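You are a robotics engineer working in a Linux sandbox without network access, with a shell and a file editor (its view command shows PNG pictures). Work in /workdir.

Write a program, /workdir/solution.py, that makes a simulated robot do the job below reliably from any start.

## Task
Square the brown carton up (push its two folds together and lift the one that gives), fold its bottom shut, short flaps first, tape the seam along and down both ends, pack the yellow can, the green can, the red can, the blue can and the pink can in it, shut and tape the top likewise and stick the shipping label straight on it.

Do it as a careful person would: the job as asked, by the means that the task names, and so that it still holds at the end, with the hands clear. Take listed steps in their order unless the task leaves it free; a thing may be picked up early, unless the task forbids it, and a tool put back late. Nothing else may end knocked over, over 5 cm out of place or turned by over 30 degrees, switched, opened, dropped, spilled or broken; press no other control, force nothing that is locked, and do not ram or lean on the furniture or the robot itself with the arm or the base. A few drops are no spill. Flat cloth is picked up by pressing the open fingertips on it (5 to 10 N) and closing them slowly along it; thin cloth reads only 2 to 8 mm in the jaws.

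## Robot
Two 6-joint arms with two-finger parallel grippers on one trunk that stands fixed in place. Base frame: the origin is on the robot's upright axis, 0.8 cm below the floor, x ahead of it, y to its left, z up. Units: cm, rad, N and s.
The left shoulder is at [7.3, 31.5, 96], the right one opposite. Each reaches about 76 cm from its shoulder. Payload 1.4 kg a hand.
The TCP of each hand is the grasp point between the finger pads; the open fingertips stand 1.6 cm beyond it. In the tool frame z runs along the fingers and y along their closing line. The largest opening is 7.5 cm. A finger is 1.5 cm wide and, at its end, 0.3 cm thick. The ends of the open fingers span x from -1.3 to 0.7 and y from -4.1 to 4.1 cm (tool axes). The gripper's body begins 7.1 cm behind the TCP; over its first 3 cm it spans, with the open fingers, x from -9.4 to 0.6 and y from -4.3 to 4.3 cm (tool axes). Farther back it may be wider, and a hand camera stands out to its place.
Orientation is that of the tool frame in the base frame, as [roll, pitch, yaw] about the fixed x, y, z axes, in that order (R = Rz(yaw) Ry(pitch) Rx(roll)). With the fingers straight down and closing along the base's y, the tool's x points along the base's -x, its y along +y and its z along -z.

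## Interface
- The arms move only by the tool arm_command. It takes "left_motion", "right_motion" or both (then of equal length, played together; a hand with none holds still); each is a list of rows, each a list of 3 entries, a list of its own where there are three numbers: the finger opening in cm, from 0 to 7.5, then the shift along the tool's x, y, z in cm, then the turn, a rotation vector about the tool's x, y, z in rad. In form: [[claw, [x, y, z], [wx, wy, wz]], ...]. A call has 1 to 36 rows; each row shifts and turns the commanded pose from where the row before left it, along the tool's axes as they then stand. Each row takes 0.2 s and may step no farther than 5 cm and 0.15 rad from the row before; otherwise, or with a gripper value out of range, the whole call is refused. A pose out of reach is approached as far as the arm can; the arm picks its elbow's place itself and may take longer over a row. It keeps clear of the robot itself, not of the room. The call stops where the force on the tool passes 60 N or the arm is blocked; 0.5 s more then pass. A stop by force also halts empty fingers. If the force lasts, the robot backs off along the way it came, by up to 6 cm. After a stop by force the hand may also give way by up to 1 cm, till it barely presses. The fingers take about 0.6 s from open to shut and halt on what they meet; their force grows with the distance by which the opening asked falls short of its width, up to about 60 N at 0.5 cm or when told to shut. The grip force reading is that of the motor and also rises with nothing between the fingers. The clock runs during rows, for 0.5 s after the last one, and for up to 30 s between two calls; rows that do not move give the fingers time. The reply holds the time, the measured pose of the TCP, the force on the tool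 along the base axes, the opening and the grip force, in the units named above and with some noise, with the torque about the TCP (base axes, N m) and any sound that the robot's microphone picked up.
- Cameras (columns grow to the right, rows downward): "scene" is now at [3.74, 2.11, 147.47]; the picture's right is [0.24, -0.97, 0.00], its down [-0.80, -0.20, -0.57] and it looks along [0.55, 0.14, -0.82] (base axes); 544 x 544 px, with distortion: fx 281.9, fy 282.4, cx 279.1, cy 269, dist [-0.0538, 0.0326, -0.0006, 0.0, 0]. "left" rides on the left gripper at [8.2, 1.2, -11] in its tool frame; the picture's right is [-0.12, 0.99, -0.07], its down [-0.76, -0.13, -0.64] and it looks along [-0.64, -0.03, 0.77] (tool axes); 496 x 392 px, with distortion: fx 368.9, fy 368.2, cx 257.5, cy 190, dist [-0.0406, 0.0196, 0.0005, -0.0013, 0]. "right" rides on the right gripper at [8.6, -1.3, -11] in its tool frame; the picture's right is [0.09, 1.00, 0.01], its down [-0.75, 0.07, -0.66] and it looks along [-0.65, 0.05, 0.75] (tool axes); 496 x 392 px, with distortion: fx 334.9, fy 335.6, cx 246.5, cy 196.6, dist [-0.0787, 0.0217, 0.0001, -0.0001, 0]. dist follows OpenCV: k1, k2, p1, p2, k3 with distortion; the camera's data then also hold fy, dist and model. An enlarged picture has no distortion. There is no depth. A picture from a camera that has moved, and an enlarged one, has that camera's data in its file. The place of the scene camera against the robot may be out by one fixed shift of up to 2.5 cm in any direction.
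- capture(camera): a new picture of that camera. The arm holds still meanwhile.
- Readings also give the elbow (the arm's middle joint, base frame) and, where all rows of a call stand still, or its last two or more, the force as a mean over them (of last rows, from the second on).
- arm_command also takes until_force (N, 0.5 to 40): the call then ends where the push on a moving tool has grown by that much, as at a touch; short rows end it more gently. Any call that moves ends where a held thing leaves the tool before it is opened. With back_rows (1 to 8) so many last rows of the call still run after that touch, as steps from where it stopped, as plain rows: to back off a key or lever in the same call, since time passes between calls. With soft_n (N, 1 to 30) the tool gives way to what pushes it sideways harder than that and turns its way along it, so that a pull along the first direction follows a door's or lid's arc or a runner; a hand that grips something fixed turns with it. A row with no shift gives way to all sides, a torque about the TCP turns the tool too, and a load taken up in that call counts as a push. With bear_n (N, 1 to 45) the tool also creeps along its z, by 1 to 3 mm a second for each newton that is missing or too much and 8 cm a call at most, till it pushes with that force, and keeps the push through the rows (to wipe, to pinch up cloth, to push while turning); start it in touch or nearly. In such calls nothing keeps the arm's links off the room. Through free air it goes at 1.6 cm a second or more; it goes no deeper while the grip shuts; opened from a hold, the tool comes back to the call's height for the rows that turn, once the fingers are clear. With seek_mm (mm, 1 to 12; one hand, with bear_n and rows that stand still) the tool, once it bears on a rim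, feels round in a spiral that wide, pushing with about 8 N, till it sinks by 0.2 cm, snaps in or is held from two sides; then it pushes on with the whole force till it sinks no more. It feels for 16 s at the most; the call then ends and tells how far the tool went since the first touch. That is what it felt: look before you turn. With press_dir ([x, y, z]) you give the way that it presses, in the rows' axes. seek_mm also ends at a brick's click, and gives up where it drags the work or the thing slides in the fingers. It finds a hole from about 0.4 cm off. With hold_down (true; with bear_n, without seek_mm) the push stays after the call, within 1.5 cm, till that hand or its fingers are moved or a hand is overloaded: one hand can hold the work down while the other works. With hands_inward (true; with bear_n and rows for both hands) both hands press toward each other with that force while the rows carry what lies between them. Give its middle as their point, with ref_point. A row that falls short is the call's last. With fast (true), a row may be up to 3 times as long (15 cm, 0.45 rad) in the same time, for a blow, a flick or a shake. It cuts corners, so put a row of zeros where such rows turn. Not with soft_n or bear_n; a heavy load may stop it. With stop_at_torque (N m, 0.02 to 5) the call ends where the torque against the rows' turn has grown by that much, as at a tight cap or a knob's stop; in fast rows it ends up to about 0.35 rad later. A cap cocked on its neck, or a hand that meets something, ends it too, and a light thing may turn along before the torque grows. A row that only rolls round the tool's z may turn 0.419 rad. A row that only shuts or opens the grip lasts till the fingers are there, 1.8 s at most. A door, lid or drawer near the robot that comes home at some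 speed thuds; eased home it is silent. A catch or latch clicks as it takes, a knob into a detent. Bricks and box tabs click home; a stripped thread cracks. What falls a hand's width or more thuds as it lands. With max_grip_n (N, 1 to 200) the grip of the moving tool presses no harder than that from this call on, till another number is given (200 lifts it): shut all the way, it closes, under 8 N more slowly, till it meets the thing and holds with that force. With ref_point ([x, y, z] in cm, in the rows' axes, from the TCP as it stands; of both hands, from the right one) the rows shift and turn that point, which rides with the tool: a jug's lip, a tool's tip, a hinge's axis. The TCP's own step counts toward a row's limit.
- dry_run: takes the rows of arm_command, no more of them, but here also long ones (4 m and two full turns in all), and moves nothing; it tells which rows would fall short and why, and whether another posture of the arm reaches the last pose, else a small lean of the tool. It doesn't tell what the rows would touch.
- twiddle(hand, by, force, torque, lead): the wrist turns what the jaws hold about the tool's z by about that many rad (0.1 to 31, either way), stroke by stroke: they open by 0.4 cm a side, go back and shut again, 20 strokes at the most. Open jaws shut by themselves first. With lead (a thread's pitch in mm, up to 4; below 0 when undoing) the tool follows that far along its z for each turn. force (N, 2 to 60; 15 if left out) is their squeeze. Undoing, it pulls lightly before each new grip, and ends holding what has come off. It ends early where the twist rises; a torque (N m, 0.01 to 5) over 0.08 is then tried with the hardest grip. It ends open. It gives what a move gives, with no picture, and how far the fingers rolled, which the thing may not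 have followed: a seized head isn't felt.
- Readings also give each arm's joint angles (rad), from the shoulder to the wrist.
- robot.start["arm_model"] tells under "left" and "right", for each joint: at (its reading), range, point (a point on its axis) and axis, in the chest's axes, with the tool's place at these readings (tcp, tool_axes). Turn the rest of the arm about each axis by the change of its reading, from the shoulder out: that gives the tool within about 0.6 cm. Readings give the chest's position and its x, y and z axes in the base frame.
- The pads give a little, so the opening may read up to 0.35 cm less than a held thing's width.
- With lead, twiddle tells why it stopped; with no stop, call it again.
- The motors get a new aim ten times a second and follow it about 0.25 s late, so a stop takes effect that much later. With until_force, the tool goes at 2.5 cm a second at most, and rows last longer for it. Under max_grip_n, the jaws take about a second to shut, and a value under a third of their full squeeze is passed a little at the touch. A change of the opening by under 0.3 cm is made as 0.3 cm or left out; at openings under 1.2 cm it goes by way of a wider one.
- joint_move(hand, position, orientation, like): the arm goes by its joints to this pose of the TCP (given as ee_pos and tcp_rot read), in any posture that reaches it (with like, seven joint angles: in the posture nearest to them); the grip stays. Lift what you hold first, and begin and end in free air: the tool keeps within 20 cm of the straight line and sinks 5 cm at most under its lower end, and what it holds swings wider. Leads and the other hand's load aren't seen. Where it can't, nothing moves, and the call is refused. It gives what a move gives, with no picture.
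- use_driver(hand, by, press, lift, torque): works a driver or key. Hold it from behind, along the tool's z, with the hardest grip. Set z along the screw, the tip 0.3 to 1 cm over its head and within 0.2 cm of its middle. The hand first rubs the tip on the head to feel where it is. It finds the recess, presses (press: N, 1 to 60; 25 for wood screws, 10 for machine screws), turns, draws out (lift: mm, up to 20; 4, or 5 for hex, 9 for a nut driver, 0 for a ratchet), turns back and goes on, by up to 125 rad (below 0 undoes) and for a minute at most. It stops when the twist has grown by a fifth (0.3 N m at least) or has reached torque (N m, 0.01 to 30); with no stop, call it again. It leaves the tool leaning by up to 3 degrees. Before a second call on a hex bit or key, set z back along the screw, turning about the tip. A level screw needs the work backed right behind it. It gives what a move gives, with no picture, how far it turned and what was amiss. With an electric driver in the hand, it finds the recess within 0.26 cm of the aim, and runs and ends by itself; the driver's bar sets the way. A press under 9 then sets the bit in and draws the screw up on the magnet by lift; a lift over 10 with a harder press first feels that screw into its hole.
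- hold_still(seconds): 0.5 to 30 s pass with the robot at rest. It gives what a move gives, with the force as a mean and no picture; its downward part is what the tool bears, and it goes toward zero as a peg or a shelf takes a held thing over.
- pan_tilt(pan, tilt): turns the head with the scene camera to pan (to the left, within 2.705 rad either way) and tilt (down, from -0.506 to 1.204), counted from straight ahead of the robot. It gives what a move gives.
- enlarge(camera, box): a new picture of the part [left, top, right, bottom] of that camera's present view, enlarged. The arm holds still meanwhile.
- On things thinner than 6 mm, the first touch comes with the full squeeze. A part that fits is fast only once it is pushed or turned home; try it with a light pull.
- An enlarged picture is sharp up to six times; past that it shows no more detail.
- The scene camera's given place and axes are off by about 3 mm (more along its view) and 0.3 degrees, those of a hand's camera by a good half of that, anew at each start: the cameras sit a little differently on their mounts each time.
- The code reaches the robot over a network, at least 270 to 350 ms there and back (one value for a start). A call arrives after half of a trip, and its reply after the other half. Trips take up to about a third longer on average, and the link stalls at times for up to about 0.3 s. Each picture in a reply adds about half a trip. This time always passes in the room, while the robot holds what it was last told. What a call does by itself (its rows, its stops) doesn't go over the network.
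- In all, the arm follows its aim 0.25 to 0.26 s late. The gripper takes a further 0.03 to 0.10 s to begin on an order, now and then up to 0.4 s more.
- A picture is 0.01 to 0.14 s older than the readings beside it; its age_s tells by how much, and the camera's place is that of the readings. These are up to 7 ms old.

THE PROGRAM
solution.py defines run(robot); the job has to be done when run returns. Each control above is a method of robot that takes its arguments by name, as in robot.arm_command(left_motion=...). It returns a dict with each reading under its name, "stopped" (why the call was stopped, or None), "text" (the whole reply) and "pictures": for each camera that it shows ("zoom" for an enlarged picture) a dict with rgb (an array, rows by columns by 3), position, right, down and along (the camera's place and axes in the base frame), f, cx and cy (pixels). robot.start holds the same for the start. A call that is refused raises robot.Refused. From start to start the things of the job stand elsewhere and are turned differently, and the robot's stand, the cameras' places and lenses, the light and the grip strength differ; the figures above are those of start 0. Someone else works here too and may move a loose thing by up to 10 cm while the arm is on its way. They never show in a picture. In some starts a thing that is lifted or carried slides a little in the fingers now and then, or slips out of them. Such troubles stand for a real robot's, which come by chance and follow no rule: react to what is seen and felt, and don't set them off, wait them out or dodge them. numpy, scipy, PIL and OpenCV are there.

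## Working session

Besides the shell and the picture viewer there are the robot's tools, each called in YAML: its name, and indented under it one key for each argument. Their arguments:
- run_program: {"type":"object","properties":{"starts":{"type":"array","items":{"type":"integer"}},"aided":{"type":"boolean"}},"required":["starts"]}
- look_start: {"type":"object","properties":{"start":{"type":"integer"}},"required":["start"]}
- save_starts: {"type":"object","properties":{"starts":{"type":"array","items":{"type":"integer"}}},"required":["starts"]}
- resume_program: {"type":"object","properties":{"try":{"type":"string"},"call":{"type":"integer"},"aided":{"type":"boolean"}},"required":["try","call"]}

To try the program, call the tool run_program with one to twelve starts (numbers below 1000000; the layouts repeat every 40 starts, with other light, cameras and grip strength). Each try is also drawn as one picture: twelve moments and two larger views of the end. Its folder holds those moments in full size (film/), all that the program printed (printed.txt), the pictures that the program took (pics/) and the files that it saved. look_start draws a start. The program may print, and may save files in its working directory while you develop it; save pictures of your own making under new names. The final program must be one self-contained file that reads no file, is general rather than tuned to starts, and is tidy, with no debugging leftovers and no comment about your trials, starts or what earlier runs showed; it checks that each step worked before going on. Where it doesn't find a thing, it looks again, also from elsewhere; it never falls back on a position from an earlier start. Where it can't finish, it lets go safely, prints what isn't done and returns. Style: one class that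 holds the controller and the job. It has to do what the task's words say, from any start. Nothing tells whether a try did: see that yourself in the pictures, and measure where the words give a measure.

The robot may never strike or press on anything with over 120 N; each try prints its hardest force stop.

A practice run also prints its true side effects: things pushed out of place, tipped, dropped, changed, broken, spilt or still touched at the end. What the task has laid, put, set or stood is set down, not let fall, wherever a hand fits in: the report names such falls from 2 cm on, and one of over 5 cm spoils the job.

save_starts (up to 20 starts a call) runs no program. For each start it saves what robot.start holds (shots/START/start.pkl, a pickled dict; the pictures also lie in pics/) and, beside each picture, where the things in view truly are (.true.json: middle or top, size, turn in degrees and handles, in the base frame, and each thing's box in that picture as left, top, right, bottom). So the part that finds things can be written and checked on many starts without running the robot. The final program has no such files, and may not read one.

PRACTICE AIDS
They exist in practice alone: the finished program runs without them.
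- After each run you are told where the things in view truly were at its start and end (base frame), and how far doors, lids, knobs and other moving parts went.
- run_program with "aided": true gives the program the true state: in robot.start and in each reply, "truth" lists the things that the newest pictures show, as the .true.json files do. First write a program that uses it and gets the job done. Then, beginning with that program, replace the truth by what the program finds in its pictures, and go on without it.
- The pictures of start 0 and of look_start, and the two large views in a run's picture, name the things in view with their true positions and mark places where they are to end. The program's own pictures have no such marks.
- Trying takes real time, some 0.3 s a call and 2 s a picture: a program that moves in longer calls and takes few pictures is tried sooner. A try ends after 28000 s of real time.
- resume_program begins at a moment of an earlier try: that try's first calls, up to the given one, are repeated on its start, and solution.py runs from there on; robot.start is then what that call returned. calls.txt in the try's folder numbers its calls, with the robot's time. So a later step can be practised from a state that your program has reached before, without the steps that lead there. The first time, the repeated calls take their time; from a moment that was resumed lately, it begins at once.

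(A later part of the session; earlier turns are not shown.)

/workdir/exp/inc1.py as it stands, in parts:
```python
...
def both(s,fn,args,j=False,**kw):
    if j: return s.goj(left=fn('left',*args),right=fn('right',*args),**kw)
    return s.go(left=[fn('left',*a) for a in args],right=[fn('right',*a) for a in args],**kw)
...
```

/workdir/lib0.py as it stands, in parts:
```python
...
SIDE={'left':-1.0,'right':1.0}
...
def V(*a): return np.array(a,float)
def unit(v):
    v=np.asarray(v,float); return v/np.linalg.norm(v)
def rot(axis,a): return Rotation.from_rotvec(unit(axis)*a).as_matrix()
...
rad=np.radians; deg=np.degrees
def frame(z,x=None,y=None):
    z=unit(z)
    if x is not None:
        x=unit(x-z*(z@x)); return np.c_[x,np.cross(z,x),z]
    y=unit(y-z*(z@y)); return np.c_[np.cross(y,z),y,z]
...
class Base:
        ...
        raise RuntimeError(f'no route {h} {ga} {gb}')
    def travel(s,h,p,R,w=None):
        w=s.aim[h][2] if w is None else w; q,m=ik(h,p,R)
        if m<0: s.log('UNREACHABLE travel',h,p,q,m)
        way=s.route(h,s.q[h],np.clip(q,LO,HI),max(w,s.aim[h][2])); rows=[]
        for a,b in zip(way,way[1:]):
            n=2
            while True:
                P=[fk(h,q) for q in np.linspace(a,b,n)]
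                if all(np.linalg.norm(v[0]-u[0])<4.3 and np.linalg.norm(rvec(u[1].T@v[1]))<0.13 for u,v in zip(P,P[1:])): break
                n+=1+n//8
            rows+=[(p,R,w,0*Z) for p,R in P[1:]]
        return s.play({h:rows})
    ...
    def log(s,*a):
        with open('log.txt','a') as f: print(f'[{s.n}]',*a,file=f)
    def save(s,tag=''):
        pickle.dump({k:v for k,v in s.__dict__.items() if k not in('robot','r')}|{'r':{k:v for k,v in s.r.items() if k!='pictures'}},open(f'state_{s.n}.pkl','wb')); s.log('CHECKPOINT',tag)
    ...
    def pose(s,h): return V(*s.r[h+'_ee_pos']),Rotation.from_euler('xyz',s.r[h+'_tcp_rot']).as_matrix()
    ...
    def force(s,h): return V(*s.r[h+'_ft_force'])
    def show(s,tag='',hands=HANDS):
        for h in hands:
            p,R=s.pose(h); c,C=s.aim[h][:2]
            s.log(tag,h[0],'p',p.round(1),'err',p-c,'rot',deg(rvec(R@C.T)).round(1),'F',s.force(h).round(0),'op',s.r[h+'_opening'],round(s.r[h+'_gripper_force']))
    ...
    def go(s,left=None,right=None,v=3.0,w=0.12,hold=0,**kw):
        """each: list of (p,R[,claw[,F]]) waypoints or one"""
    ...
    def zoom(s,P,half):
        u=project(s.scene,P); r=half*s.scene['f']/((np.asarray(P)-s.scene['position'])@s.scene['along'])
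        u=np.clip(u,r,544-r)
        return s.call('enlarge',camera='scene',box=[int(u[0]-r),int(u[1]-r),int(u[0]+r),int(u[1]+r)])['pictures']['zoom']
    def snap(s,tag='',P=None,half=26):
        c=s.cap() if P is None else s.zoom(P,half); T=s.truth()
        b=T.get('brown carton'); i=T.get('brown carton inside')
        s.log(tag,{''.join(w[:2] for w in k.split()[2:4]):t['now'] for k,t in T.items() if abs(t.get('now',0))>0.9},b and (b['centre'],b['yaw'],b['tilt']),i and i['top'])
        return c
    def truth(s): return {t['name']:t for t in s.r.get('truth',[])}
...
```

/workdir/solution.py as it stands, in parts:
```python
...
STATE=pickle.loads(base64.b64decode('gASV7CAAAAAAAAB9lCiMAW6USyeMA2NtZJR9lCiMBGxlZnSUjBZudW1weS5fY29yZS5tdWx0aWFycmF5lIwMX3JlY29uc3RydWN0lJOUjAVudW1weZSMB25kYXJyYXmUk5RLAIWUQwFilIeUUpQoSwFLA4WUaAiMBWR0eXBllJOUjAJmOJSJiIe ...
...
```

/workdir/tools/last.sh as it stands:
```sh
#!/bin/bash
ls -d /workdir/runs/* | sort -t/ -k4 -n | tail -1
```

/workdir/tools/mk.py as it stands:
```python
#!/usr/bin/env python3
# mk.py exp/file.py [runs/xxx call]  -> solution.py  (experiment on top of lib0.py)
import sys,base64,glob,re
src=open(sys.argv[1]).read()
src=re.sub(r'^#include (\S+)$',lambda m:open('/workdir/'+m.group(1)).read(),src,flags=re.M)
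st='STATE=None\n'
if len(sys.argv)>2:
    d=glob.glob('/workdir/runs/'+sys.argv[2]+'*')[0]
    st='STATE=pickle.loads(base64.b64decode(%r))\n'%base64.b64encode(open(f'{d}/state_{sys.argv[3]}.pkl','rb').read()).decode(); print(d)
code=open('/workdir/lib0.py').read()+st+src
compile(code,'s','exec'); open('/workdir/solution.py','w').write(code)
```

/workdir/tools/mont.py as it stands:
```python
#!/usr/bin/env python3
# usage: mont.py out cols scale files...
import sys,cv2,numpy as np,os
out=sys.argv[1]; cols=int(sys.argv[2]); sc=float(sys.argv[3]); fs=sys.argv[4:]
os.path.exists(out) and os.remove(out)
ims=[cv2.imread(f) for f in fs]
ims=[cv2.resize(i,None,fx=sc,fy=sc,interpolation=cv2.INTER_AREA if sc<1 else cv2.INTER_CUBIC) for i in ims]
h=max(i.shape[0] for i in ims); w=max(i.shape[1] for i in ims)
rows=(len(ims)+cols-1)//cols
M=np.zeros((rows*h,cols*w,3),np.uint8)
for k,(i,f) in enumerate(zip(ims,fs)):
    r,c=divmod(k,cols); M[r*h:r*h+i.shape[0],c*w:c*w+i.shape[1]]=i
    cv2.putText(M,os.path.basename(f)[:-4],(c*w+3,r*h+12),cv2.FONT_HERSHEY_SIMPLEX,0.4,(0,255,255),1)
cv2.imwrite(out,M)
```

resume_program:
  try: "017_start18"
  call: 39
  aided: true

```text
start 18: the program ran to its end; ended at 92 s after 17 calls; force stops 0; side effects: none; picture: runs/027_start18/film.png
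truly, at the start (base frame, cm): brown carton middle [42.5, 0.7, 73.6], turned -96.0 degrees; yellow can middle [58.5, 15.8, 77.7], turned 12.0 degrees; brown carton inside top [37.6, 1.2, 81.3], turned -96.0 degrees; green can middle [29.7, 30.5, 77.7], turned 168.0 degrees; red can middle [50.8, 28.5, 77.7], turned -164.0 degrees; blue can middle [43.2, 36.8, 77.7], turned 90.0 degrees; pink can middle [58.2, 24.2, 77.7], turned -165.0 degrees; shipping label middle [49.8, -45.8, 80.9], turned -96.0 degrees; red tape gun middle [33.6, -42.0, 76.3], turned -100.0 degrees; label feeder middle [52.3, -46.0, 77.2], turned -96.0 degrees; brown carton right bottom flap middle [31.7, -16.3, 73.9], turned to -0.0 degrees (shut 90.0, open 0.0); brown carton right wall middle [40.7, -17.2, 73.9], turned to 2.0 degrees (shut 90.0, open 0.0); brown carton back bottom flap middle [31.6, -13.2, 74.5], turned to 0.0 degrees (shut 90.0, open 0.0); brown carton back wall middle [41.0, -14.2, 74.5], turned to 178.0 degrees (shut 90.0, open 0.0); brown carton right top flap middle [49.6, -18.1, 73.9], turned to -0.0 degrees (shut 90.0, open 0.0); brown carton back top flap middle [50.3, -15.2, 74.5], turned to 0.0 degrees (shut 90.0, open 0.0)
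truly, at the end (base frame, cm): brown carton middle [29.9, 5.1, 86.6], turned -92.0 degrees; yellow can middle [60.0, 16.8, 77.7], turned 11.0 degrees; brown carton inside top [37.6, 4.8, 91.5], turned -92.0 degrees; green can middle [29.7, 30.5, 77.7], turned 168.0 degrees; red can middle [50.8, 28.5, 77.7], turned -164.0 degrees; blue can middle [43.2, 36.8, 77.7], turned 90.0 degrees; pink can middle [58.2, 24.2, 77.7], turned -165.0 degrees; shipping label middle [49.8, -45.8, 80.9], turned -96.0 degrees; brown carton back bottom flap middle [44.4, 0.6, 96.0], turned to 2.6 degrees (shut 90.0, open 0.0); brown carton right bottom flap middle [36.8, -8.0, 95.6], turned to -1.4 degrees (shut 90.0, open 0.0); brown carton back wall middle [44.6, 0.6, 86.6], turned to 105.5 degrees (shut 90.0, open 0.0); brown carton left bottom flap middle [37.7, 13.5, 95.6], turned to -0.0 degrees (shut 90.0, open 0.0); brown carton front bottom flap middle [29.9, 5.0, 96.0], turned to 0.2 degrees (shut 90.0, open 0.0); brown carton right wall middle [36.9, -7.9, 86.6], turned to 74.5 degrees (shut 90.0, open 0.0); brown carton left wall middle [37.7, 13.5, 86.6], turned to 74.5 degrees (shut 90.0, open 0.0); brown carton back top flap middle [44.6, 0.6, 77.2], turned to 0.0 degrees (shut 90.0, open 0.0)
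truly, parts that move: brown carton right bottom flap turns from 90 (shut) to 0 (open) degrees: -0 at the start, -2 to -0 on the way, -1.4 at the end; brown carton right wall turns from 90 (shut) to 0 (open) degrees: 2 at the start, 2 to 97.7 on the way, 74.5 at the end; brown carton back bottom flap turns from 90 (shut) to 0 (open) degrees: 0 at the start, -8.8 to 17 on the way, 2.6 at the end; brown carton back wall turns from 90 (shut) to 0 (open) degrees: 178 at the start, 82.3 to 178 on the way, 105.5 at the end; brown carton right top flap turns from 90 (shut) to 0 (open) degrees: -0 at the start, -0 to -0 on the way, 0 at the end; brown carton back top flap turns from 90 (shut) to 0 (open) degrees: 0 at the start, 0 to 0 on the way, 0 at the end; brown carton front bottom flap turns from 90 (shut) to 0 (open) degrees: 0 at the start, 0 to 0.2 on the way, 0.2 at the end; brown carton left wall turns from 90 (shut) to 0 (open) degrees: 97.7 at the start, 66.9 to 97.7 on the way, 74.5 at the end
```

```bash
cd /workdir; d=$(tools/last.sh); cat $d/log.txt | grep -v "carton"; python3 tools/mont.py /tmp/m.png 6 0.45 $d/p*.jpg
```

```text
[42] in r p [31.3  0.1 89.1] err [-0.03 -0.06  0.08] rot [-0.2 -0.3 -0. ] F [-2.  8. -3.] op 4.0 0
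[43] in {'bawa': 99.5, 'riwa': 80.5, 'lewa': 80.5} ([42.3, 1.1, 73.6], -98.0, 0) None
[46] shut {'babo': -8.8, 'bawa': 113.1, 'riwa': 66.9, 'lewa': 66.9} ([40.9, 4.8, 74.8], -99.0, 7) None
[48] 38 {'bawa': 106.9, 'riwa': 73.1, 'lewa': 73.1} ([29.2, 3.7, 83.7], -94.0, 45) [31.0, 3.8, 92.6]
[50] 60 {'bawa': 106.9, 'riwa': 73.1, 'lewa': 73.1} ([23.9, 4.5, 88.1], -92.0, 70) [29.3, 4.5, 95.5]
[52] 75 {'babo': 3.9, 'bawa': 106.9, 'riwa': 73.1, 'lewa': 73.1} ([28.9, 5.1, 86.2], -92.0, 74) [35.0, 5.0, 93.0]
[54] 90 {'babo': 17.0, 'bawa': 105.5, 'ribo': -2.0, 'riwa': 74.5, 'lewa': 74.5} ([32.3, 5.0, 86.5], -92.0, 86) [39.7, 4.7, 92.0]
[54]  r p [45.1  0.2 97.7] err [-0.25  0.25  0.55] rot [ 1.   0.2 -0.1] F [-3. -3.  1.] op 0.27 52
[54] CHECKPOINT 
[54] UNREACHABLE right [ 43.09   0.   102.71] [ 0.84  0.88  0.41  1.58  1.85 -0.77] -0.048527644120467395
[56] free {'babo': 2.6, 'ribo': -1.4, 'bawa': 105.5, 'riwa': 74.5, 'lewa': 74.5} ([29.9, 5.1, 86.6], -92.0, 90) [37.6, 4.8, 91.5]
[56] CHECKPOINT 
```

View /tmp/m.png

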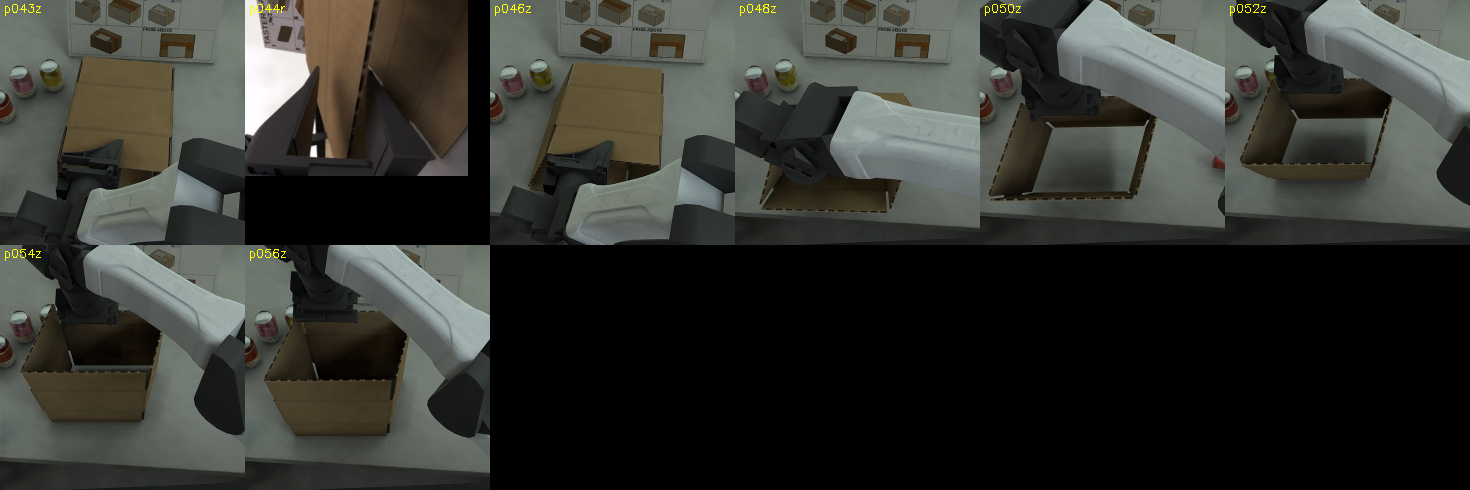

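```bash
cd /workdir
cat >> exp/inc1.py <<'E'
def poke(h,c,ex,ang,r=6.0,tilt=36,y=0,w=0,F=0*Z):
    """fingertip on the outer face of a short flap; c: middle of the rim"""
    out=ex*SIDE[h]; a=rad(ang); z=-out*np.sin(rad(tilt))-Z*np.cos(rad(tilt))
    tip=c+10.3*out+r*(Z*np.cos(a)-out*np.sin(a))+0.4*(out*np.cos(a)+Z*np.sin(a))+y*np.cross(Z,ex)
    return tip-1.6*z,frame(z,x=out),w,F
def spinch(h,c,ex,ang,z=0,w=0):
    out=ex*SIDE[h]; Q=rot(Z,rad(ang-90)*0.5); R=Q@frame(-Z+0.3*np.cross(Z,ex),y=-ex)
    return c+Q.T@out*10.6+(6+z)*Z,R,w
def rim(s):
    T=s.truth(); a=V(*T['brown carton left wall']['centre']); b=V(*T['brown carton right wall']['centre'])
    return (a+b)/2+5.55*Z,unit((b-a)*V(1,1,0)),T['brown carton left wall']['now']
E
cat > exp/e15.py <<'E'
#include exp/inc1.py
def run(robot):
    s=Base(robot,STATE); z0=s.z0; c,ex,a=rim(s); M=c
    s.world['carton']=(c-5.55*Z,np.c_[ex,np.cross(Z,ex),Z],V(12.5,8,13.2))
    for h in ('right','left'): s.travel(h,*spinch(h,c,ex,a,4.5,5))
    both(s,spinch,[(c,ex,a,0,5),(c,ex,a,0,0),(c,ex,a,0,0),(c,ex,a,0,0)],v=1.5); s.snap('pinch',M)
    c=V(39,0,c[2]); ex=-Y
    for a in (90,140,90):
        both(s,spinch,[(c,ex,a,1)],v=1.5,w=0.08); s.snap('shear%d'%a,M)
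    both(s,spinch,[(c,ex,90,0),(c,ex,90,0,4),(c,ex,90,0,4),(c,ex,90,0,4),(c,ex,90,4.5,4)],v=1); s.snap('free',M); s.save()
    s.world['carton']=(c-5.55*Z,np.c_[ex,np.cross(Z,ex),Z],V(11,8,13.2))
    for h in ('right','left'): s.travel(h,*poke(h,c,ex,-25))
    for top in (60,90,115,140):
        both(s,poke,[(c,ex,a) for a in np.linspace(-10,top,10)],v=1.5); s.show(); s.snap('held%d'%top,M)
        both(s,poke,[(c,ex,a) for a in np.linspace(top,-10,6)],v=3); s.snap('free',M); s.save()
E
python3 tools/mk.py exp/e15.py 027 56
```

```text
/workdir/runs/027_start18
```

resume_program:
  try: "027_start18"
  call: 56
  aided: true

```text
start 18: the program crashed; ended at 112 s after 12 calls; force stops 0; side effects: none; picture: runs/028_start18/film.png
truly, at the start (base frame, cm): brown carton middle [42.5, 0.7, 73.6], turned -96.0 degrees; yellow can middle [58.5, 15.8, 77.7], turned 12.0 degrees; brown carton inside top [37.6, 1.2, 81.3], turned -96.0 degrees; green can middle [29.7, 30.5, 77.7], turned 168.0 degrees; red can middle [50.8, 28.5, 77.7], turned -164.0 degrees; blue can middle [43.2, 36.8, 77.7], turned 90.0 degrees; pink can middle [58.2, 24.2, 77.7], turned -165.0 degrees; shipping label middle [49.8, -45.8, 80.9], turned -96.0 degrees; red tape gun middle [33.6, -42.0, 76.3], turned -100.0 degrees; label feeder middle [52.3, -46.0, 77.2], turned -96.0 degrees; brown carton right bottom flap middle [31.7, -16.3, 73.9], turned to -0.0 degrees (shut 90.0, open 0.0); brown carton right wall middle [40.7, -17.2, 73.9], turned to 2.0 degrees (shut 90.0, open 0.0); brown carton back bottom flap middle [31.6, -13.2, 74.5], turned to 0.0 degrees (shut 90.0, open 0.0); brown carton back wall middle [41.0, -14.2, 74.5], turned to 178.0 degrees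 (shut 90.0, open 0.0); brown carton right top flap middle [49.6, -18.1, 73.9], turned to -0.0 degrees (shut 90.0, open 0.0); brown carton back top flap middle [50.3, -15.2, 74.5], turned to 0.0 degrees (shut 90.0, open 0.0)
truly, at the end (base frame, cm): brown carton middle [31.2, 0.4, 86.6], turned -95.0 degrees; yellow can middle [60.0, 16.8, 77.7], turned 11.0 degrees; brown carton inside top [38.9, -0.3, 91.5], turned -95.0 degrees; green can middle [29.7, 30.5, 77.7], turned 168.0 degrees; red can middle [50.8, 28.5, 77.7], turned -164.0 degrees; blue can middle [43.2, 36.8, 77.7], turned 90.0 degrees; pink can middle [58.2, 24.2, 77.7], turned -165.0 degrees; shipping label middle [49.8, -45.8, 80.9], turned -96.0 degrees; brown carton right bottom flap middle [37.9, -10.9, 95.6], turned to -0.2 degrees (shut 90.0, open 0.0); brown carton left bottom flap middle [39.8, 10.4, 95.6], turned to 1.0 degrees (shut 90.0, open 0.0); brown carton back bottom flap middle [46.4, -0.8, 96.0], turned to 1.5 degrees (shut 90.0, open 0.0); brown carton front bottom flap middle [31.2, 0.4, 96.0], turned to 0.2 degrees (shut 90.0, open 0.0); brown carton right wall middle [37.9, -10.9, 86.6], turned to 90.3 degrees (shut 90.0, open 0.0); brown carton left wall middle [39.8, 10.4, 86.6], turned to 90.3 degrees (shut 90.0, open 0.0); brown carton back wall middle [46.5, -0.8, 86.6], turned to 89.7 degrees (shut 90.0, open 0.0); brown carton right top flap middle [37.9, -10.8, 77.6], turned to 0.0 degrees (shut 90.0, open 0.0)
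truly, parts that move: brown carton right bottom flap turns from 90 (shut) to 0 (open) degrees: -0 at the start, -2 to 1.1 on the way, -0.2 at the end; brown carton right wall turns from 90 (shut) to 0 (open) degrees: 2 at the start, 2 to 135 on the way, 90.3 at the end; brown carton back bottom flap turns from 90 (shut) to 0 (open) degrees: 0 at the start, -8.8 to 17 on the way, 1.5 at the end; brown carton back wall turns from 90 (shut) to 0 (open) degrees: 178 at the start, 45 to 178 on the way, 89.7 at the end; brown carton right top flap turns from 90 (shut) to 0 (open) degrees: -0 at the start, -0 to -0 on the way, 0 at the end; brown carton back top flap turns from 90 (shut) to 0 (open) degrees: 0 at the start, 0 to 0 on the way, 0 at the end; brown carton front bottom flap turns from 90 (shut) to 0 (open) degrees: 0 at the start, 0 to 0.2 on the way, 0.2 at the end; brown carton left wall turns from 90 (shut) to 0 (open) degrees: 97.7 at the start, 66.9 to 135 on the way, 90.3 at the end
Traceback (most recent call last):
  File "solution.py", line 272, in run
    for h in ('right','left'): s.travel(h,*poke(h,c,ex,-25))
                               ~~~~~~~~^^^^^^^^^^^^^^^^^^^^^
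TypeError: Base.travel() takes from 4 to 5 positional arguments but 6 were given
```

```bash
cd /workdir; d=$(tools/last.sh); cat $d/log.txt | grep -v "carton"; python3 tools/mont.py /tmp/m.png 7 0.38 $d/p*.jpg
```

```text
[60] pinch {'lebo': 3.8, 'babo': 2.6, 'riwa': 77.8, 'lewa': 77.8, 'bawa': 102.2} ([29.8, 4.7, 86.6], -91.0, 90) [37.5, 4.6, 91.5]
[62] shear90 {'lebo': 3.1, 'riwa': 92.6, 'lewa': 92.6, 'babo': 2.3, 'bawa': 87.4} ([31.3, 0.7, 87.3], -97.0, 90) [38.9, -0.2, 92.2]
[64] shear140 {'ribo': 1.1, 'lebo': 1.4, 'riwa': 135.0, 'lewa': 135.0, 'bawa': 45.0} ([31.5, -2.2, 87.3], -117.0, 91) [38.4, -5.8, 92.1]
[66] shear90 {'lebo': 3.6, 'riwa': 91.9, 'lewa': 91.9, 'babo': 1.5, 'bawa': 88.1} ([31.2, 0.7, 87.3], -96.0, 90) [38.9, 0.0, 92.3]
[68] free {'lebo': 1.0, 'babo': 1.5, 'riwa': 90.3, 'lewa': 90.3, 'bawa': 89.7} ([31.2, 0.4, 86.6], -95.0, 90) [38.9, -0.3, 91.5]
[68] CHECKPOINT 
```

View /tmp/m.png

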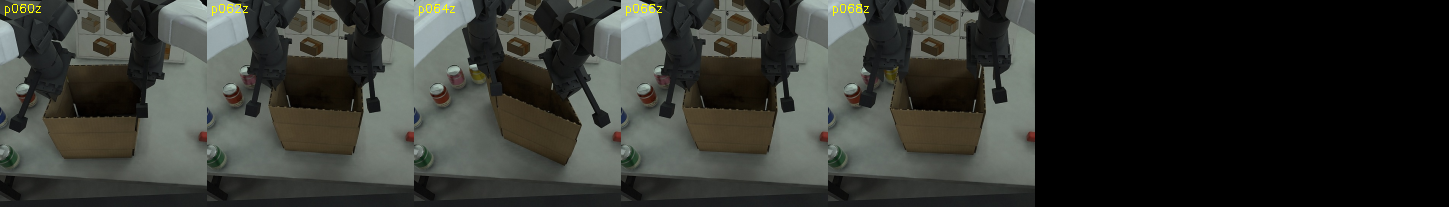

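```bash
cd /workdir; sed -i 's/def travel(s,h,p,R,w=None):/def travel(s,h,p,R,w=None,F=None):/' lib0.py
cat > exp/e16.py <<'E'
#include exp/inc1.py
def run(robot):
    s=Base(robot,STATE); z0=s.z0; c,ex,a=rim(s); M=c
    s.world['carton']=(c-5.55*Z,np.c_[ex,np.cross(Z,ex),Z],V(11,8,13.2))
    for h in ('right','left'): s.travel(h,*poke(h,c,ex,-25))
    for top in (60,90,115,140):
        both(s,poke,[(c,ex,a) for a in np.linspace(-10,top,10)],v=1.5); s.show(); s.snap('held%d'%top,M)
        both(s,poke,[(c,ex,a) for a in np.linspace(top,-10,6)],v=3); s.snap('free',M); s.save()
E
python3 tools/mk.py exp/e16.py 028 68
```

```text
/workdir/runs/028_start18
```

resume_program:
  try: "028_start18"
  call: 68
  aided: true

```text
start 18: the program ran to its end; ended at 149 s after 18 calls; force stops 0; side effects: none; picture: runs/029_start18/film.png
truly, at the start (base frame, cm): brown carton middle [42.5, 0.7, 73.6], turned -96.0 degrees; yellow can middle [58.5, 15.8, 77.7], turned 12.0 degrees; brown carton inside top [37.6, 1.2, 81.3], turned -96.0 degrees; green can middle [29.7, 30.5, 77.7], turned 168.0 degrees; red can middle [50.8, 28.5, 77.7], turned -164.0 degrees; blue can middle [43.2, 36.8, 77.7], turned 90.0 degrees; pink can middle [58.2, 24.2, 77.7], turned -165.0 degrees; shipping label middle [49.8, -45.8, 80.9], turned -96.0 degrees; red tape gun middle [33.6, -42.0, 76.3], turned -100.0 degrees; label feeder middle [52.3, -46.0, 77.2], turned -96.0 degrees; brown carton right bottom flap middle [31.7, -16.3, 73.9], turned to -0.0 degrees (shut 90.0, open 0.0); brown carton right wall middle [40.7, -17.2, 73.9], turned to 2.0 degrees (shut 90.0, open 0.0); brown carton back bottom flap middle [31.6, -13.2, 74.5], turned to 0.0 degrees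 (shut 90.0, open 0.0); brown carton back wall middle [41.0, -14.2, 74.5], turned to 178.0 degrees (shut 90.0, open 0.0); brown carton right top flap middle [49.6, -18.1, 73.9], turned to -0.0 degrees (shut 90.0, open 0.0); brown carton back top flap middle [50.3, -15.2, 74.5], turned to 0.0 degrees (shut 90.0, open 0.0)
truly, at the end (base frame, cm): brown carton middle [32.2, -5.1, 86.6], turned -14.0 degrees; yellow can middle [60.0, 16.8, 77.7], turned 11.0 degrees; brown carton inside top [34.0, 2.4, 91.5], turned -14.0 degrees; green can middle [29.7, 30.5, 77.7], turned 168.0 degrees; red can middle [50.8, 28.5, 77.7], turned -164.0 degrees; blue can middle [43.2, 36.8, 77.7], turned 90.0 degrees; pink can middle [58.2, 24.2, 77.7], turned -165.0 degrees; shipping label middle [49.8, -45.8, 80.9], turned -96.0 degrees; brown carton back bottom flap middle [43.9, 4.4, 96.0], turned to 3.9 degrees (shut 90.0, open 0.0); brown carton front bottom flap middle [32.2, -5.0, 96.0], turned to 1.5 degrees (shut 90.0, open 0.0); brown carton back wall middle [44.0, 4.6, 86.6], turned to 128.0 degrees (shut 90.0, open 0.0); brown carton right bottom flap middle [48.5, -2.9, 95.6], turned to -1.4 degrees (shut 90.0, open 0.0); brown carton left bottom flap middle [27.7, 2.4, 95.6], turned to -1.3 degrees (shut 90.0, open 0.0); brown carton right wall middle [48.4, -2.8, 86.6], turned to 52.0 degrees (shut 90.0, open 0.0); brown carton left wall middle [27.8, 2.4, 86.6], turned to 52.0 degrees (shut 90.0, open 0.0); brown carton back top flap middle [44.0, 4.6, 77.2], turned to 0.8 degrees (shut 90.0, open 0.0)
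truly, parts that move: brown carton right bottom flap turns from 90 (shut) to 0 (open) degrees: -0 at the start, -3.8 to 5.2 on the way, -1.4 at the end; brown carton right wall turns from 90 (shut) to 0 (open) degrees: 2 at the start, 2 to 135 on the way, 52 at the end; brown carton back bottom flap turns from 90 (shut) to 0 (open) degrees: 0 at the start, -3.4 to 5.5 on the way, 3.9 at the end; brown carton back wall turns from 90 (shut) to 0 (open) degrees: 178 at the start, 45 to 178 on the way, 128 at the end; brown carton right top flap turns from 90 (shut) to 0 (open) degrees: -0 at the start, -0 to -0 on the way, 0 at the end; brown carton back top flap turns from 90 (shut) to 0 (open) degrees: 0 at the start, -0.1 to 0.8 on the way, 0.8 at the end; brown carton left bottom flap turns from 90 (shut) to 0 (open) degrees: -0 at the start, -2.3 to 6.5 on the way, -1.3 at the end; brown carton front bottom flap turns from 90 (shut) to 0 (open) degrees: 0.2 at the start, -4.6 to 3.8 on the way, 1.5 at the end
```

```bash
cd /workdir; d=$(tools/last.sh); cat $d/log.txt | grep -v "carton"; python3 tools/mont.py /tmp/m.png 4 0.5 $d/p*.jpg
```

```text
[71]  l p [39.7  6.5 97.6] err [0.34 0.56 0.8 ] rot [ 0.3 -1.1  0.8] F [-2.  3.  5.] op 0.0 40
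[71]  r p [38.4 -6.9 96.8] err [ 0.1  -0.46 -0.  ] rot [-1.  -0.3 -0.6] F [-2. -3.  2.] op 0.0 41
[72] held60 {'ribo': 5.2, 'lebo': 6.5, 'babo': -3.4, 'frbo': -4.6, 'riwa': 27.2, 'bawa': 152.8, 'lewa': 27.2} ([32.4, 4.3, 86.6], -62.0, 90) [39.2, 7.9, 91.5]
[74] free {'ribo': 1.5, 'lebo': 1.5, 'babo': 1.0, 'riwa': 61.8, 'frbo': -1.4, 'lewa': 61.8, 'bawa': 118.2} ([30.5, -0.9, 86.6], -59.0, 90) [37.1, 3.1, 91.5]
[74] CHECKPOINT 
[75]  l p [39.3  5.4 94.3] err [0.01 0.38 0.47] rot [0.3 0.  0.5] F [-1.  4.  4.] op 0.0 40
[75]  r p [39.1 -5.7 94.5] err [ 0.71 -0.22  0.7 ] rot [ 0.3 -1.8 -0.7] F [ 2. -3.  6.] op 0.0 40
[76] held90 {'frbo': -2.1, 'ribo': 1.4, 'lebo': 2.8, 'bawa': 167.1, 'lewa': 12.9, 'riwa': 12.9} ([32.9, 3.4, 86.6], -46.0, 90) [38.4, 8.8, 91.5]
[78] free {'lebo': 1.3, 'babo': 2.0, 'lewa': 52.3, 'bawa': 127.7, 'riwa': 52.3} ([31.8, -3.3, 86.6], -34.0, 90) [36.1, 3.1, 91.5]
[78] CHECKPOINT 
[79]  l p [40.   5.2 92.2] err [ 0.7  -0.16  0.96] rot [-0.9 -1.6  0.2] F [ 0. -0.  5.] op 0.0 41
[79]  r p [38.6 -5.6 92.1] err [0.22 0.29 0.81] rot [ 1.2 -1.   0.2] F [4. 0. 6.] op 0.0 41
[80] held115 {'babo': 5.5, 'frbo': 3.8, 'bawa': 160.4, 'ribo': -3.8, 'riwa': 19.6, 'lebo': -2.3, 'lewa': 19.6} ([32.0, -2.3, 86.6], -6.0, 90) [32.8, 5.3, 91.5]
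[82] free {'frbo': 1.4, 'babo': 4.0, 'bawa': 127.9, 'lebo': -1.4, 'ribo': -1.5, 'lewa': 52.1, 'riwa': 52.1} ([32.8, -5.1, 86.6], -15.0, 90) [34.8, 2.3, 91.5]
[82] CHECKPOINT 
[83]  l p [40.   6.1 90. ] err [ 0.54 -0.67  0.87] rot [-2.2 -1.   0.1] F [-1.  1.  4.] op 0.0 41
[83]  r p [38.9 -6.4 90.4] err [0.69 0.92 1.34] rot [ 3.1 -1.9  0.6] F [-0. -1.  7.] op 0.0 41
[84] held140 {'bawa': 161.7, 'frbo': 3.7, 'babo': 5.0, 'riwa': 18.3, 'lewa': 18.3, 'ribo': -3.4, 'lebo': -2.3} ([31.9, -2.3, 86.6], -6.0, 90) [32.7, 5.4, 91.5]
[86] free {'babo': 3.9, 'frbo': 1.5, 'bawa': 128.0, 'ribo': -1.4, 'lebo': -1.3, 'riwa': 52.0, 'lewa': 52.0} ([32.2, -5.1, 86.6], -14.0, 90) [34.0, 2.4, 91.5]
[86] CHECKPOINT 
```

View /tmp/m.png

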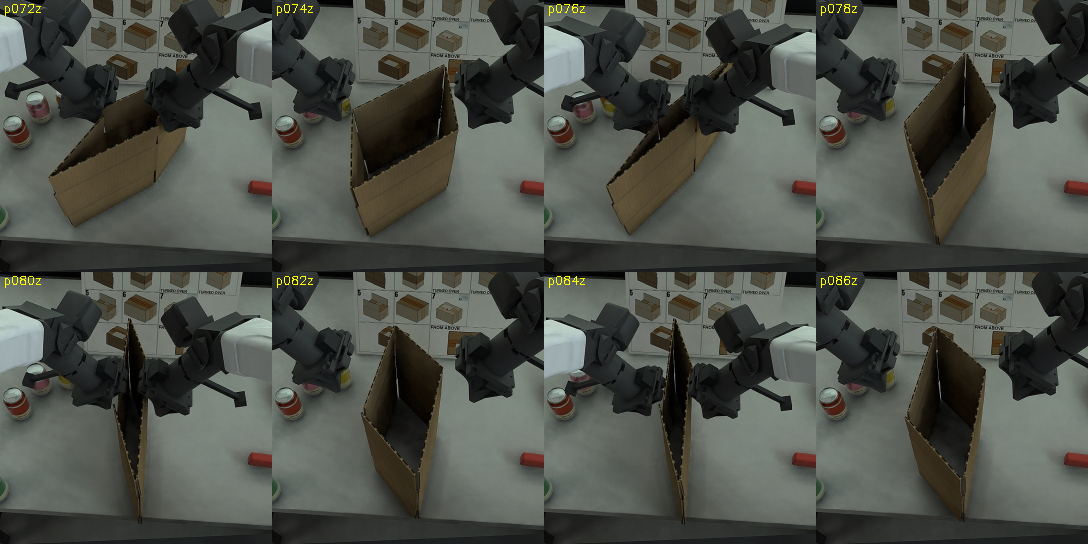

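```bash
cd /workdir
cat > exp/e16.py <<'E'
#include exp/inc1.py
def run(robot):
    s=Base(robot,STATE); z0=s.z0; c,ex,a=rim(s); M=c; h='right'
    s.world['carton']=(c-5.55*Z,np.c_[ex,np.cross(Z,ex),Z],V(11,8,13.2))
    s.go(left=[spinch('left',c,ex,90,0,4),spinch('left',c,ex,90,0,0)],v=1.5)
    s.travel(h,*poke(h,c,ex,-25,tilt=45,w=3))
    for top in (20,45,70,90,115,140):
        s.go(right=[poke(h,c,ex,a,tilt=min(45,175-a),w=3) for a in np.linspace(-10,top,10)],v=1.5); s.show(); s.snap('held%d'%top,M)
        s.go(right=[poke(h,c,ex,a,tilt=min(45,175-a),w=3) for a in np.linspace(top,-10,6)],v=3); s.snap('free',M); s.save()
E
python3 tools/mk.py exp/e16.py 028 68
```

```text
/workdir/runs/028_start18
```

resume_program:
  try: "028_start18"
  call: 68
  aided: true

```text
start 18: the program ran to its end; ended at 159 s after 26 calls; force stops 0; side effects: order box left bottom is still touched; picture: runs/030_start18/film.png
truly, at the start (base frame, cm): brown carton middle [42.5, 0.7, 73.6], turned -96.0 degrees; yellow can middle [58.5, 15.8, 77.7], turned 12.0 degrees; brown carton inside top [37.6, 1.2, 81.3], turned -96.0 degrees; green can middle [29.7, 30.5, 77.7], turned 168.0 degrees; red can middle [50.8, 28.5, 77.7], turned -164.0 degrees; blue can middle [43.2, 36.8, 77.7], turned 90.0 degrees; pink can middle [58.2, 24.2, 77.7], turned -165.0 degrees; shipping label middle [49.8, -45.8, 80.9], turned -96.0 degrees; red tape gun middle [33.6, -42.0, 76.3], turned -100.0 degrees; label feeder middle [52.3, -46.0, 77.2], turned -96.0 degrees; brown carton right bottom flap middle [31.7, -16.3, 73.9], turned to -0.0 degrees (shut 90.0, open 0.0); brown carton right wall middle [40.7, -17.2, 73.9], turned to 2.0 degrees (shut 90.0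, open 0.0); brown carton back bottom flap middle [31.6, -13.2, 74.5], turned to 0.0 degrees (shut 90.0, open 0.0); brown carton back wall middle [41.0, -14.2, 74.5], turned to 178.0 degrees (shut 90.0, open 0.0); brown carton right top flap middle [49.6, -18.1, 73.9], turned to -0.0 degrees (shut 90.0, open 0.0); brown carton back top flap middle [50.3, -15.2, 74.5], turned to 0.0 degrees (shut 90.0, open 0.0)
truly, at the end (base frame, cm): brown carton middle [36.0, 3.0, 86.6], turned -71.0 degrees; yellow can middle [60.0, 16.8, 77.7], turned 11.0 degrees; brown carton inside top [43.2, 5.4, 91.5], turned -71.0 degrees; green can middle [29.7, 30.5, 77.7], turned 168.0 degrees; red can middle [50.8, 28.5, 77.7], turned -164.0 degrees; blue can middle [43.2, 36.8, 77.7], turned 90.0 degrees; pink can middle [58.2, 24.2, 77.7], turned -165.0 degrees; shipping label middle [49.8, -45.8, 80.9], turned -96.0 degrees; brown carton left bottom flap middle [40.1, 11.5, 95.6], turned to 5.1 degrees (shut 90.0, open 0.0); brown carton front bottom flap middle [35.9, 2.9, 96.0], turned to -0.8 degrees (shut 90.0, open 0.0); brown carton left wall middle [40.2, 11.8, 86.6], turned to 61.1 degrees (shut 90.0, open 0.0); brown carton right bottom flap middle [46.9, -8.3, 95.6], turned to 1.4 degrees (shut 90.0, open 0.0); brown carton back bottom flap middle [51.0, 0.4, 96.0], turned to 1.2 degrees (shut 90.0, open 0.0); brown carton right wall middle [46.9, -8.4, 86.6], turned to 61.1 degrees (shut 90.0, open 0.0); brown carton back wall middle [51.1, 0.4, 86.6], turned to 118.9 degrees (shut 90.0, open 0.0); brown carton left top flap middle [40.2, 11.8, 77.6], turned to 0.1 degrees (shut 90.0, open 0.0)
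truly, parts that move: brown carton right bottom flap turns from 90 (shut) to 0 (open) degrees: -0 at the start, -0.2 to 8.4 on the way, 1.4 at the end; brown carton right wall turns from 90 (shut) to 0 (open) degrees: 2 at the start, 2 to 90.3 on the way, 61.1 at the end; brown carton back bottom flap turns from 90 (shut) to 0 (open) degrees: 0 at the start, -3.2 to 1.6 on the way, 1.2 at the end; brown carton back wall turns from 90 (shut) to 0 (open) degrees: 178 at the start, 89.7 to 178 on the way, 118.9 at the end; brown carton right top flap turns from 90 (shut) to 0 (open) degrees: -0 at the start, -0 to -0 on the way, 0 at the end; brown carton back top flap turns from 90 (shut) to 0 (open) degrees: 0 at the start, 0 to 0 on the way, 0 at the end; brown carton left bottom flap turns from 90 (shut) to 0 (open) degrees: 1 at the start, 1 to 6.3 on the way, 5.1 at the end; brown carton front bottom flap turns from 90 (shut) to 0 (open) degrees: 0.2 at the start, -1.9 to 0.2 on the way, -0.8 at the end
```

```bash
cd /workdir; d=$(tools/last.sh); cat $d/log.txt | grep -v "carton"; python3 tools/mont.py /tmp/m.png 6 0.42 $d/p*.jpg
```

```text
[71]  l p [39.8 10.5 98. ] err [ 0.04  0.21 -0.2 ] rot [0.2 0.5 0.1] F [-1.  0.  2.] op 0.26 53
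[71]  r p [ 37.7 -10.5  98.6] err [-0.31 -0.49 -0.42] rot [-1.4  1.  -0.7] F [-6. -4. -2.] op 2.95 0
[72] held20 {'lebo': 4.5, 'ribo': 4.3, 'lewa': 85.4, 'riwa': 85.4, 'babo': 1.6, 'bawa': 94.6} ([31.6, 2.1, 86.6], -95.0, 90) [39.2, 1.4, 91.6]
[74] free {'lebo': 4.5, 'ribo': 1.4, 'lewa': 85.3, 'riwa': 85.3, 'babo': 1.6, 'bawa': 94.7} ([31.6, 2.1, 86.6], -95.0, 90) [39.2, 1.4, 91.6]
[74] CHECKPOINT 
[75]  l p [39.8 10.7 97.9] err [ 0.06  0.38 -0.22] rot [0.6 0.4 0.3] F [1. 1. 1.] op 0.26 53
[75]  r p [37.9 -8.1 97.3] err [-0.25 -0.43 -0.48] rot [-1.1  1.1 -0.6] F [ 1. -2.  3.] op 2.95 0
[76] held45 {'lebo': 4.9, 'ribo': 3.8, 'lewa': 63.1, 'riwa': 63.1, 'bawa': 116.9} ([35.7, 2.7, 86.6], -73.0, 90) [43.0, 5.0, 91.6]
[78] free {'lebo': 4.8, 'ribo': 1.4, 'lewa': 63.2, 'babo': 1.5, 'riwa': 63.2, 'bawa': 116.8} ([35.7, 2.7, 86.6], -73.0, 90) [43.0, 5.0, 91.6]
[78] CHECKPOINT 
[79]  l p [39.9 10.9 97.9] err [ 0.07  0.6  -0.23] rot [ 1.4  0.3 -0.4] F [2. 0. 3.] op 0.26 53
[79]  r p [38.8 -6.8 95.8] err [ 0.44 -0.61  0.14] rot [-0.7 -1.  -1.3] F [ 2. -2.  3.] op 2.97 0
[80] held70 {'lebo': 5.8, 'ribo': 2.9, 'lewa': 57.7, 'riwa': 57.7, 'bawa': 122.3} ([36.6, 3.4, 86.6], -68.0, 90) [43.7, 6.3, 91.6]
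[82] free {'lebo': 5.0, 'ribo': 1.5, 'lewa': 61.8, 'babo': 1.5, 'riwa': 61.8, 'bawa': 118.1} ([35.9, 2.9, 86.6], -72.0, 90) [43.2, 5.2, 91.5]
[82] CHECKPOINT 
[83]  l p [39.9 11.  97.9] err [ 0.07  0.72 -0.25] rot [ 1.7  0.2 -0.6] F [-0.  1.  2.] op 0.26 53
[83]  r p [38.8 -6.2 93.8] err [ 0.48 -0.56  0.1 ] rot [-1.1 -0.8 -1.5] F [ 2. -2.  4.] op 2.97 0
[84] held90 {'lebo': 6.1, 'frbo': -1.3, 'ribo': 4.4, 'lewa': 55.9, 'riwa': 55.9, 'bawa': 124.1} ([36.9, 3.8, 86.6], -66.0, 90) [43.9, 6.8, 91.6]
[86] free {'lebo': 5.0, 'frbo': -1.3, 'lewa': 61.6, 'ribo': 1.5, 'babo': 1.5, 'riwa': 61.6, 'bawa': 118.4} ([35.9, 2.9, 86.6], -72.0, 90) [43.2, 5.3, 91.5]
[86] CHECKPOINT 
[87]  l p [39.8 11.  97.9] err [ 0.05  0.73 -0.23] rot [ 1.7  0.3 -0.4] F [1. 0. 2.] op 0.26 53
[87]  r p [39.4 -6.1 92.2] err [ 1.07 -0.04  1.1 ] rot [ 0.9 -2.7 -0.8] F [ 2. -1.  6.] op 2.97 0
[88] held115 {'lebo': 6.1, 'frbo': -1.9, 'ribo': 5.0, 'riwa': 54.3, 'lewa': 54.3, 'bawa': 125.7} ([37.2, 3.9, 86.6], -65.0, 90) [44.1, 7.1, 91.6]
[90] free {'lebo': 5.0, 'frbo': -1.2, 'ribo': 1.4, 'lewa': 61.5, 'babo': 1.5, 'riwa': 61.5, 'bawa': 118.5} ([35.9, 2.9, 86.6], -72.0, 90) [43.2, 5.3, 91.5]
[90] CHECKPOINT 
[91]  l p [39.8 11.1 97.9] err [ 0.05  0.81 -0.26] rot [ 1.9  0.3 -0.2] F [1. 1. 1.] op 0.26 53
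[91]  r p [40.1 -7.  91. ] err [1.85 0.32 1.92] rot [ 2.7 -4.6 -0.8] F [-7. -7.  5.] op 2.97 1
[92] held140 {'lebo': 6.3, 'frbo': -1.8, 'riwa': 52.4, 'ribo': 8.4, 'lewa': 52.4, 'bawa': 127.6, 'babo': -3.2} ([37.5, 4.1, 86.6], -63.0, 90) [44.3, 7.6, 91.6]
[94] free {'lebo': 5.1, 'lewa': 61.1, 'ribo': 1.4, 'babo': 1.2, 'riwa': 61.1, 'bawa': 118.9} ([36.0, 3.0, 86.6], -71.0, 90) [43.2, 5.4, 91.5]
[94] CHECKPOINT 
```

View /tmp/m.png

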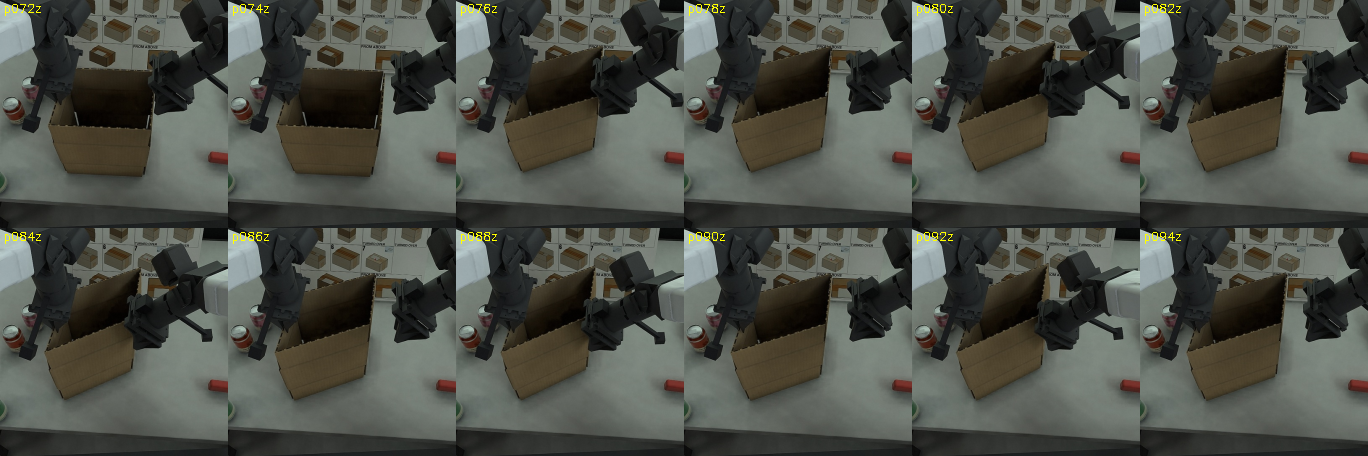

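```bash
cd /workdir; cat > exp/e17.py <<'E'
def run(robot):
    s=Base(robot,STATE); z0=73.4; h='right'
    s.world={'table':(V(60,0,z0-5),np.eye(3),V(40,70,6.2))}
    def test(P,z,x,w,tag):
        R=frame(z,x=x); p=P-1.6*R[:,2]; s.travel(h,p+4*Z,R,w); s.go(right=[(p,R),(p,R,w,-15*Z)],v=1); out=[]
        for d in (1,-1):
            for k in (1,2,3,4):
                s.go(right=(p+d*k*Y,R,w,-15*Z),v=0.5); out.append((round(s.pose(h)[0][1]-p[1],1),round(s.force(h)[1]),round(s.force(h)[2])))
            s.zoom(P,25); t=s.truth(); out.append(t.get('brown carton left top flap',{}).get('centre'))
        s.log(tag,str(out).replace('np.float64','')); s.go(right=(s.pose(h)[0]+4*Z,R))
    test(V(27,-12,z0),-Z,-X,0,'table down')
    for tag,z,x,w in (('down',-Z,-X,0),('down open',-Z,-X,5),('flat side low',X-Z,-X,0),('wedge side low',-0.4*X-Z,-X,5),('side tilt',Y-Z,-X,0)):
        test(V(36,-10,z0+1.1),z,x,w,tag)
E
python3 tools/mk.py exp/e17.py
```

```text
(no output)
```

run_program:
  starts: [18]
  aided: true

```text
start 18: the program ran to its end; ended at 119 s after 78 calls; force stops 1, the hardest at 69 N; side effects: none; picture: runs/031_start18/film.png
truly, at the start (base frame, cm): brown carton middle [42.5, 0.7, 73.6], turned -96.0 degrees; yellow can middle [58.5, 15.8, 77.7], turned 12.0 degrees; brown carton inside top [37.6, 1.2, 81.3], turned -96.0 degrees; green can middle [29.7, 30.5, 77.7], turned 168.0 degrees; red can middle [50.8, 28.5, 77.7], turned -164.0 degrees; blue can middle [43.2, 36.8, 77.7], turned 90.0 degrees; pink can middle [58.2, 24.2, 77.7], turned -165.0 degrees; shipping label middle [49.8, -45.8, 80.9], turned -96.0 degrees; red tape gun middle [33.6, -42.0, 76.3], turned -100.0 degrees; label feeder middle [52.3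, -46.0, 77.2], turned -96.0 degrees; brown carton right bottom flap middle [31.7, -16.3, 73.9], turned to -0.0 degrees (shut 90.0, open 0.0); brown carton right wall middle [40.7, -17.2, 73.9], turned to 2.0 degrees (shut 90.0, open 0.0); brown carton back bottom flap middle [31.6, -13.2, 74.5], turned to 0.0 degrees (shut 90.0, open 0.0); brown carton back wall middle [41.0, -14.2, 74.5], turned to 178.0 degrees (shut 90.0, open 0.0); brown carton right top flap middle [49.6, -18.1, 73.9], turned to -0.0 degrees (shut 90.0, open 0.0); brown carton back top flap middle [50.3, -15.2, 74.5], turned to 0.0 degrees (shut 90.0, open 0.0)
truly, at the end (base frame, cm): brown carton middle [29.3, -21.3, 73.6], turned -33.0 degrees; yellow can middle [58.3, 16.5, 77.7], turned 14.0 degrees; brown carton inside top [26.7, -25.5, 81.3], turned -33.0 degrees; green can middle [29.7, 30.5, 77.7], turned 168.0 degrees; red can middle [50.8, 28.5, 77.7], turned -164.0 degrees; blue can middle [43.2, 36.8, 77.7], turned 90.0 degrees; pink can middle [58.2, 24.2, 77.7], turned -165.0 degrees; shipping label middle [49.8, -45.8, 80.9], turned -96.0 degrees; brown carton left wall middle [26.8, -19.7, 74.3], turned to 2.0 degrees (shut 90.0, open 0.0); brown carton left bottom flap middle [21.9, -27.2, 74.2], turned to 0.2 degrees (shut 90.0, open 0.0); brown carton front bottom flap middle [24.3, -29.2, 73.6], turned to 0.1 degrees (shut 90.0, open 0.0); brown carton left top flap middle [31.7, -12.1, 74.3], turned to -1.1 degrees (shut 90.0, open 0.0); brown carton front top flap middle [34.4, -13.4, 73.7], turned to 1.1 degrees (shut 90.0, open 0.0); brown carton back wall middle [41.9, -29.4, 74.5], turned to 178.0 degrees (shut 90.0, open 0.0); brown carton back bottom flap middle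 [36.9, -37.3, 75.2], turned to -9.6 degrees (shut 90.0, open 0.0); brown carton back top flap middle [47.0, -21.5, 74.6], turned to -1.0 degrees (shut 90.0, open 0.0)
truly, parts that move: brown carton right bottom flap turns from 90 (shut) to 0 (open) degrees: -0 at the start, -0.2 to -0 on the way, -0.1 at the end; brown carton right wall turns from 90 (shut) to 0 (open) degrees: 2 at the start, 2 to 2 on the way, 2 at the end; brown carton back bottom flap turns from 90 (shut) to 0 (open) degrees: 0 at the start, -9.6 to 0.6 on the way, -9.6 at the end; brown carton back wall turns from 90 (shut) to 0 (open) degrees: 178 at the start, 178 to 178 on the way, 178 at the end; brown carton right top flap turns from 90 (shut) to 0 (open) degrees: -0 at the start, -0 to 0.1 on the way, 0.1 at the end; brown carton back top flap turns from 90 (shut) to 0 (open) degrees: 0 at the start, -1 to 0 on the way, -1 at the end; brown carton front bottom flap turns from 90 (shut) to 0 (open) degrees: 0 at the start, 0 to 1 on the way, 0.1 at the end; brown carton left bottom flap turns from 90 (shut) to 0 (open) degrees: 0 at the start, -1 to 0.4 on the way, 0.2 at the end
```

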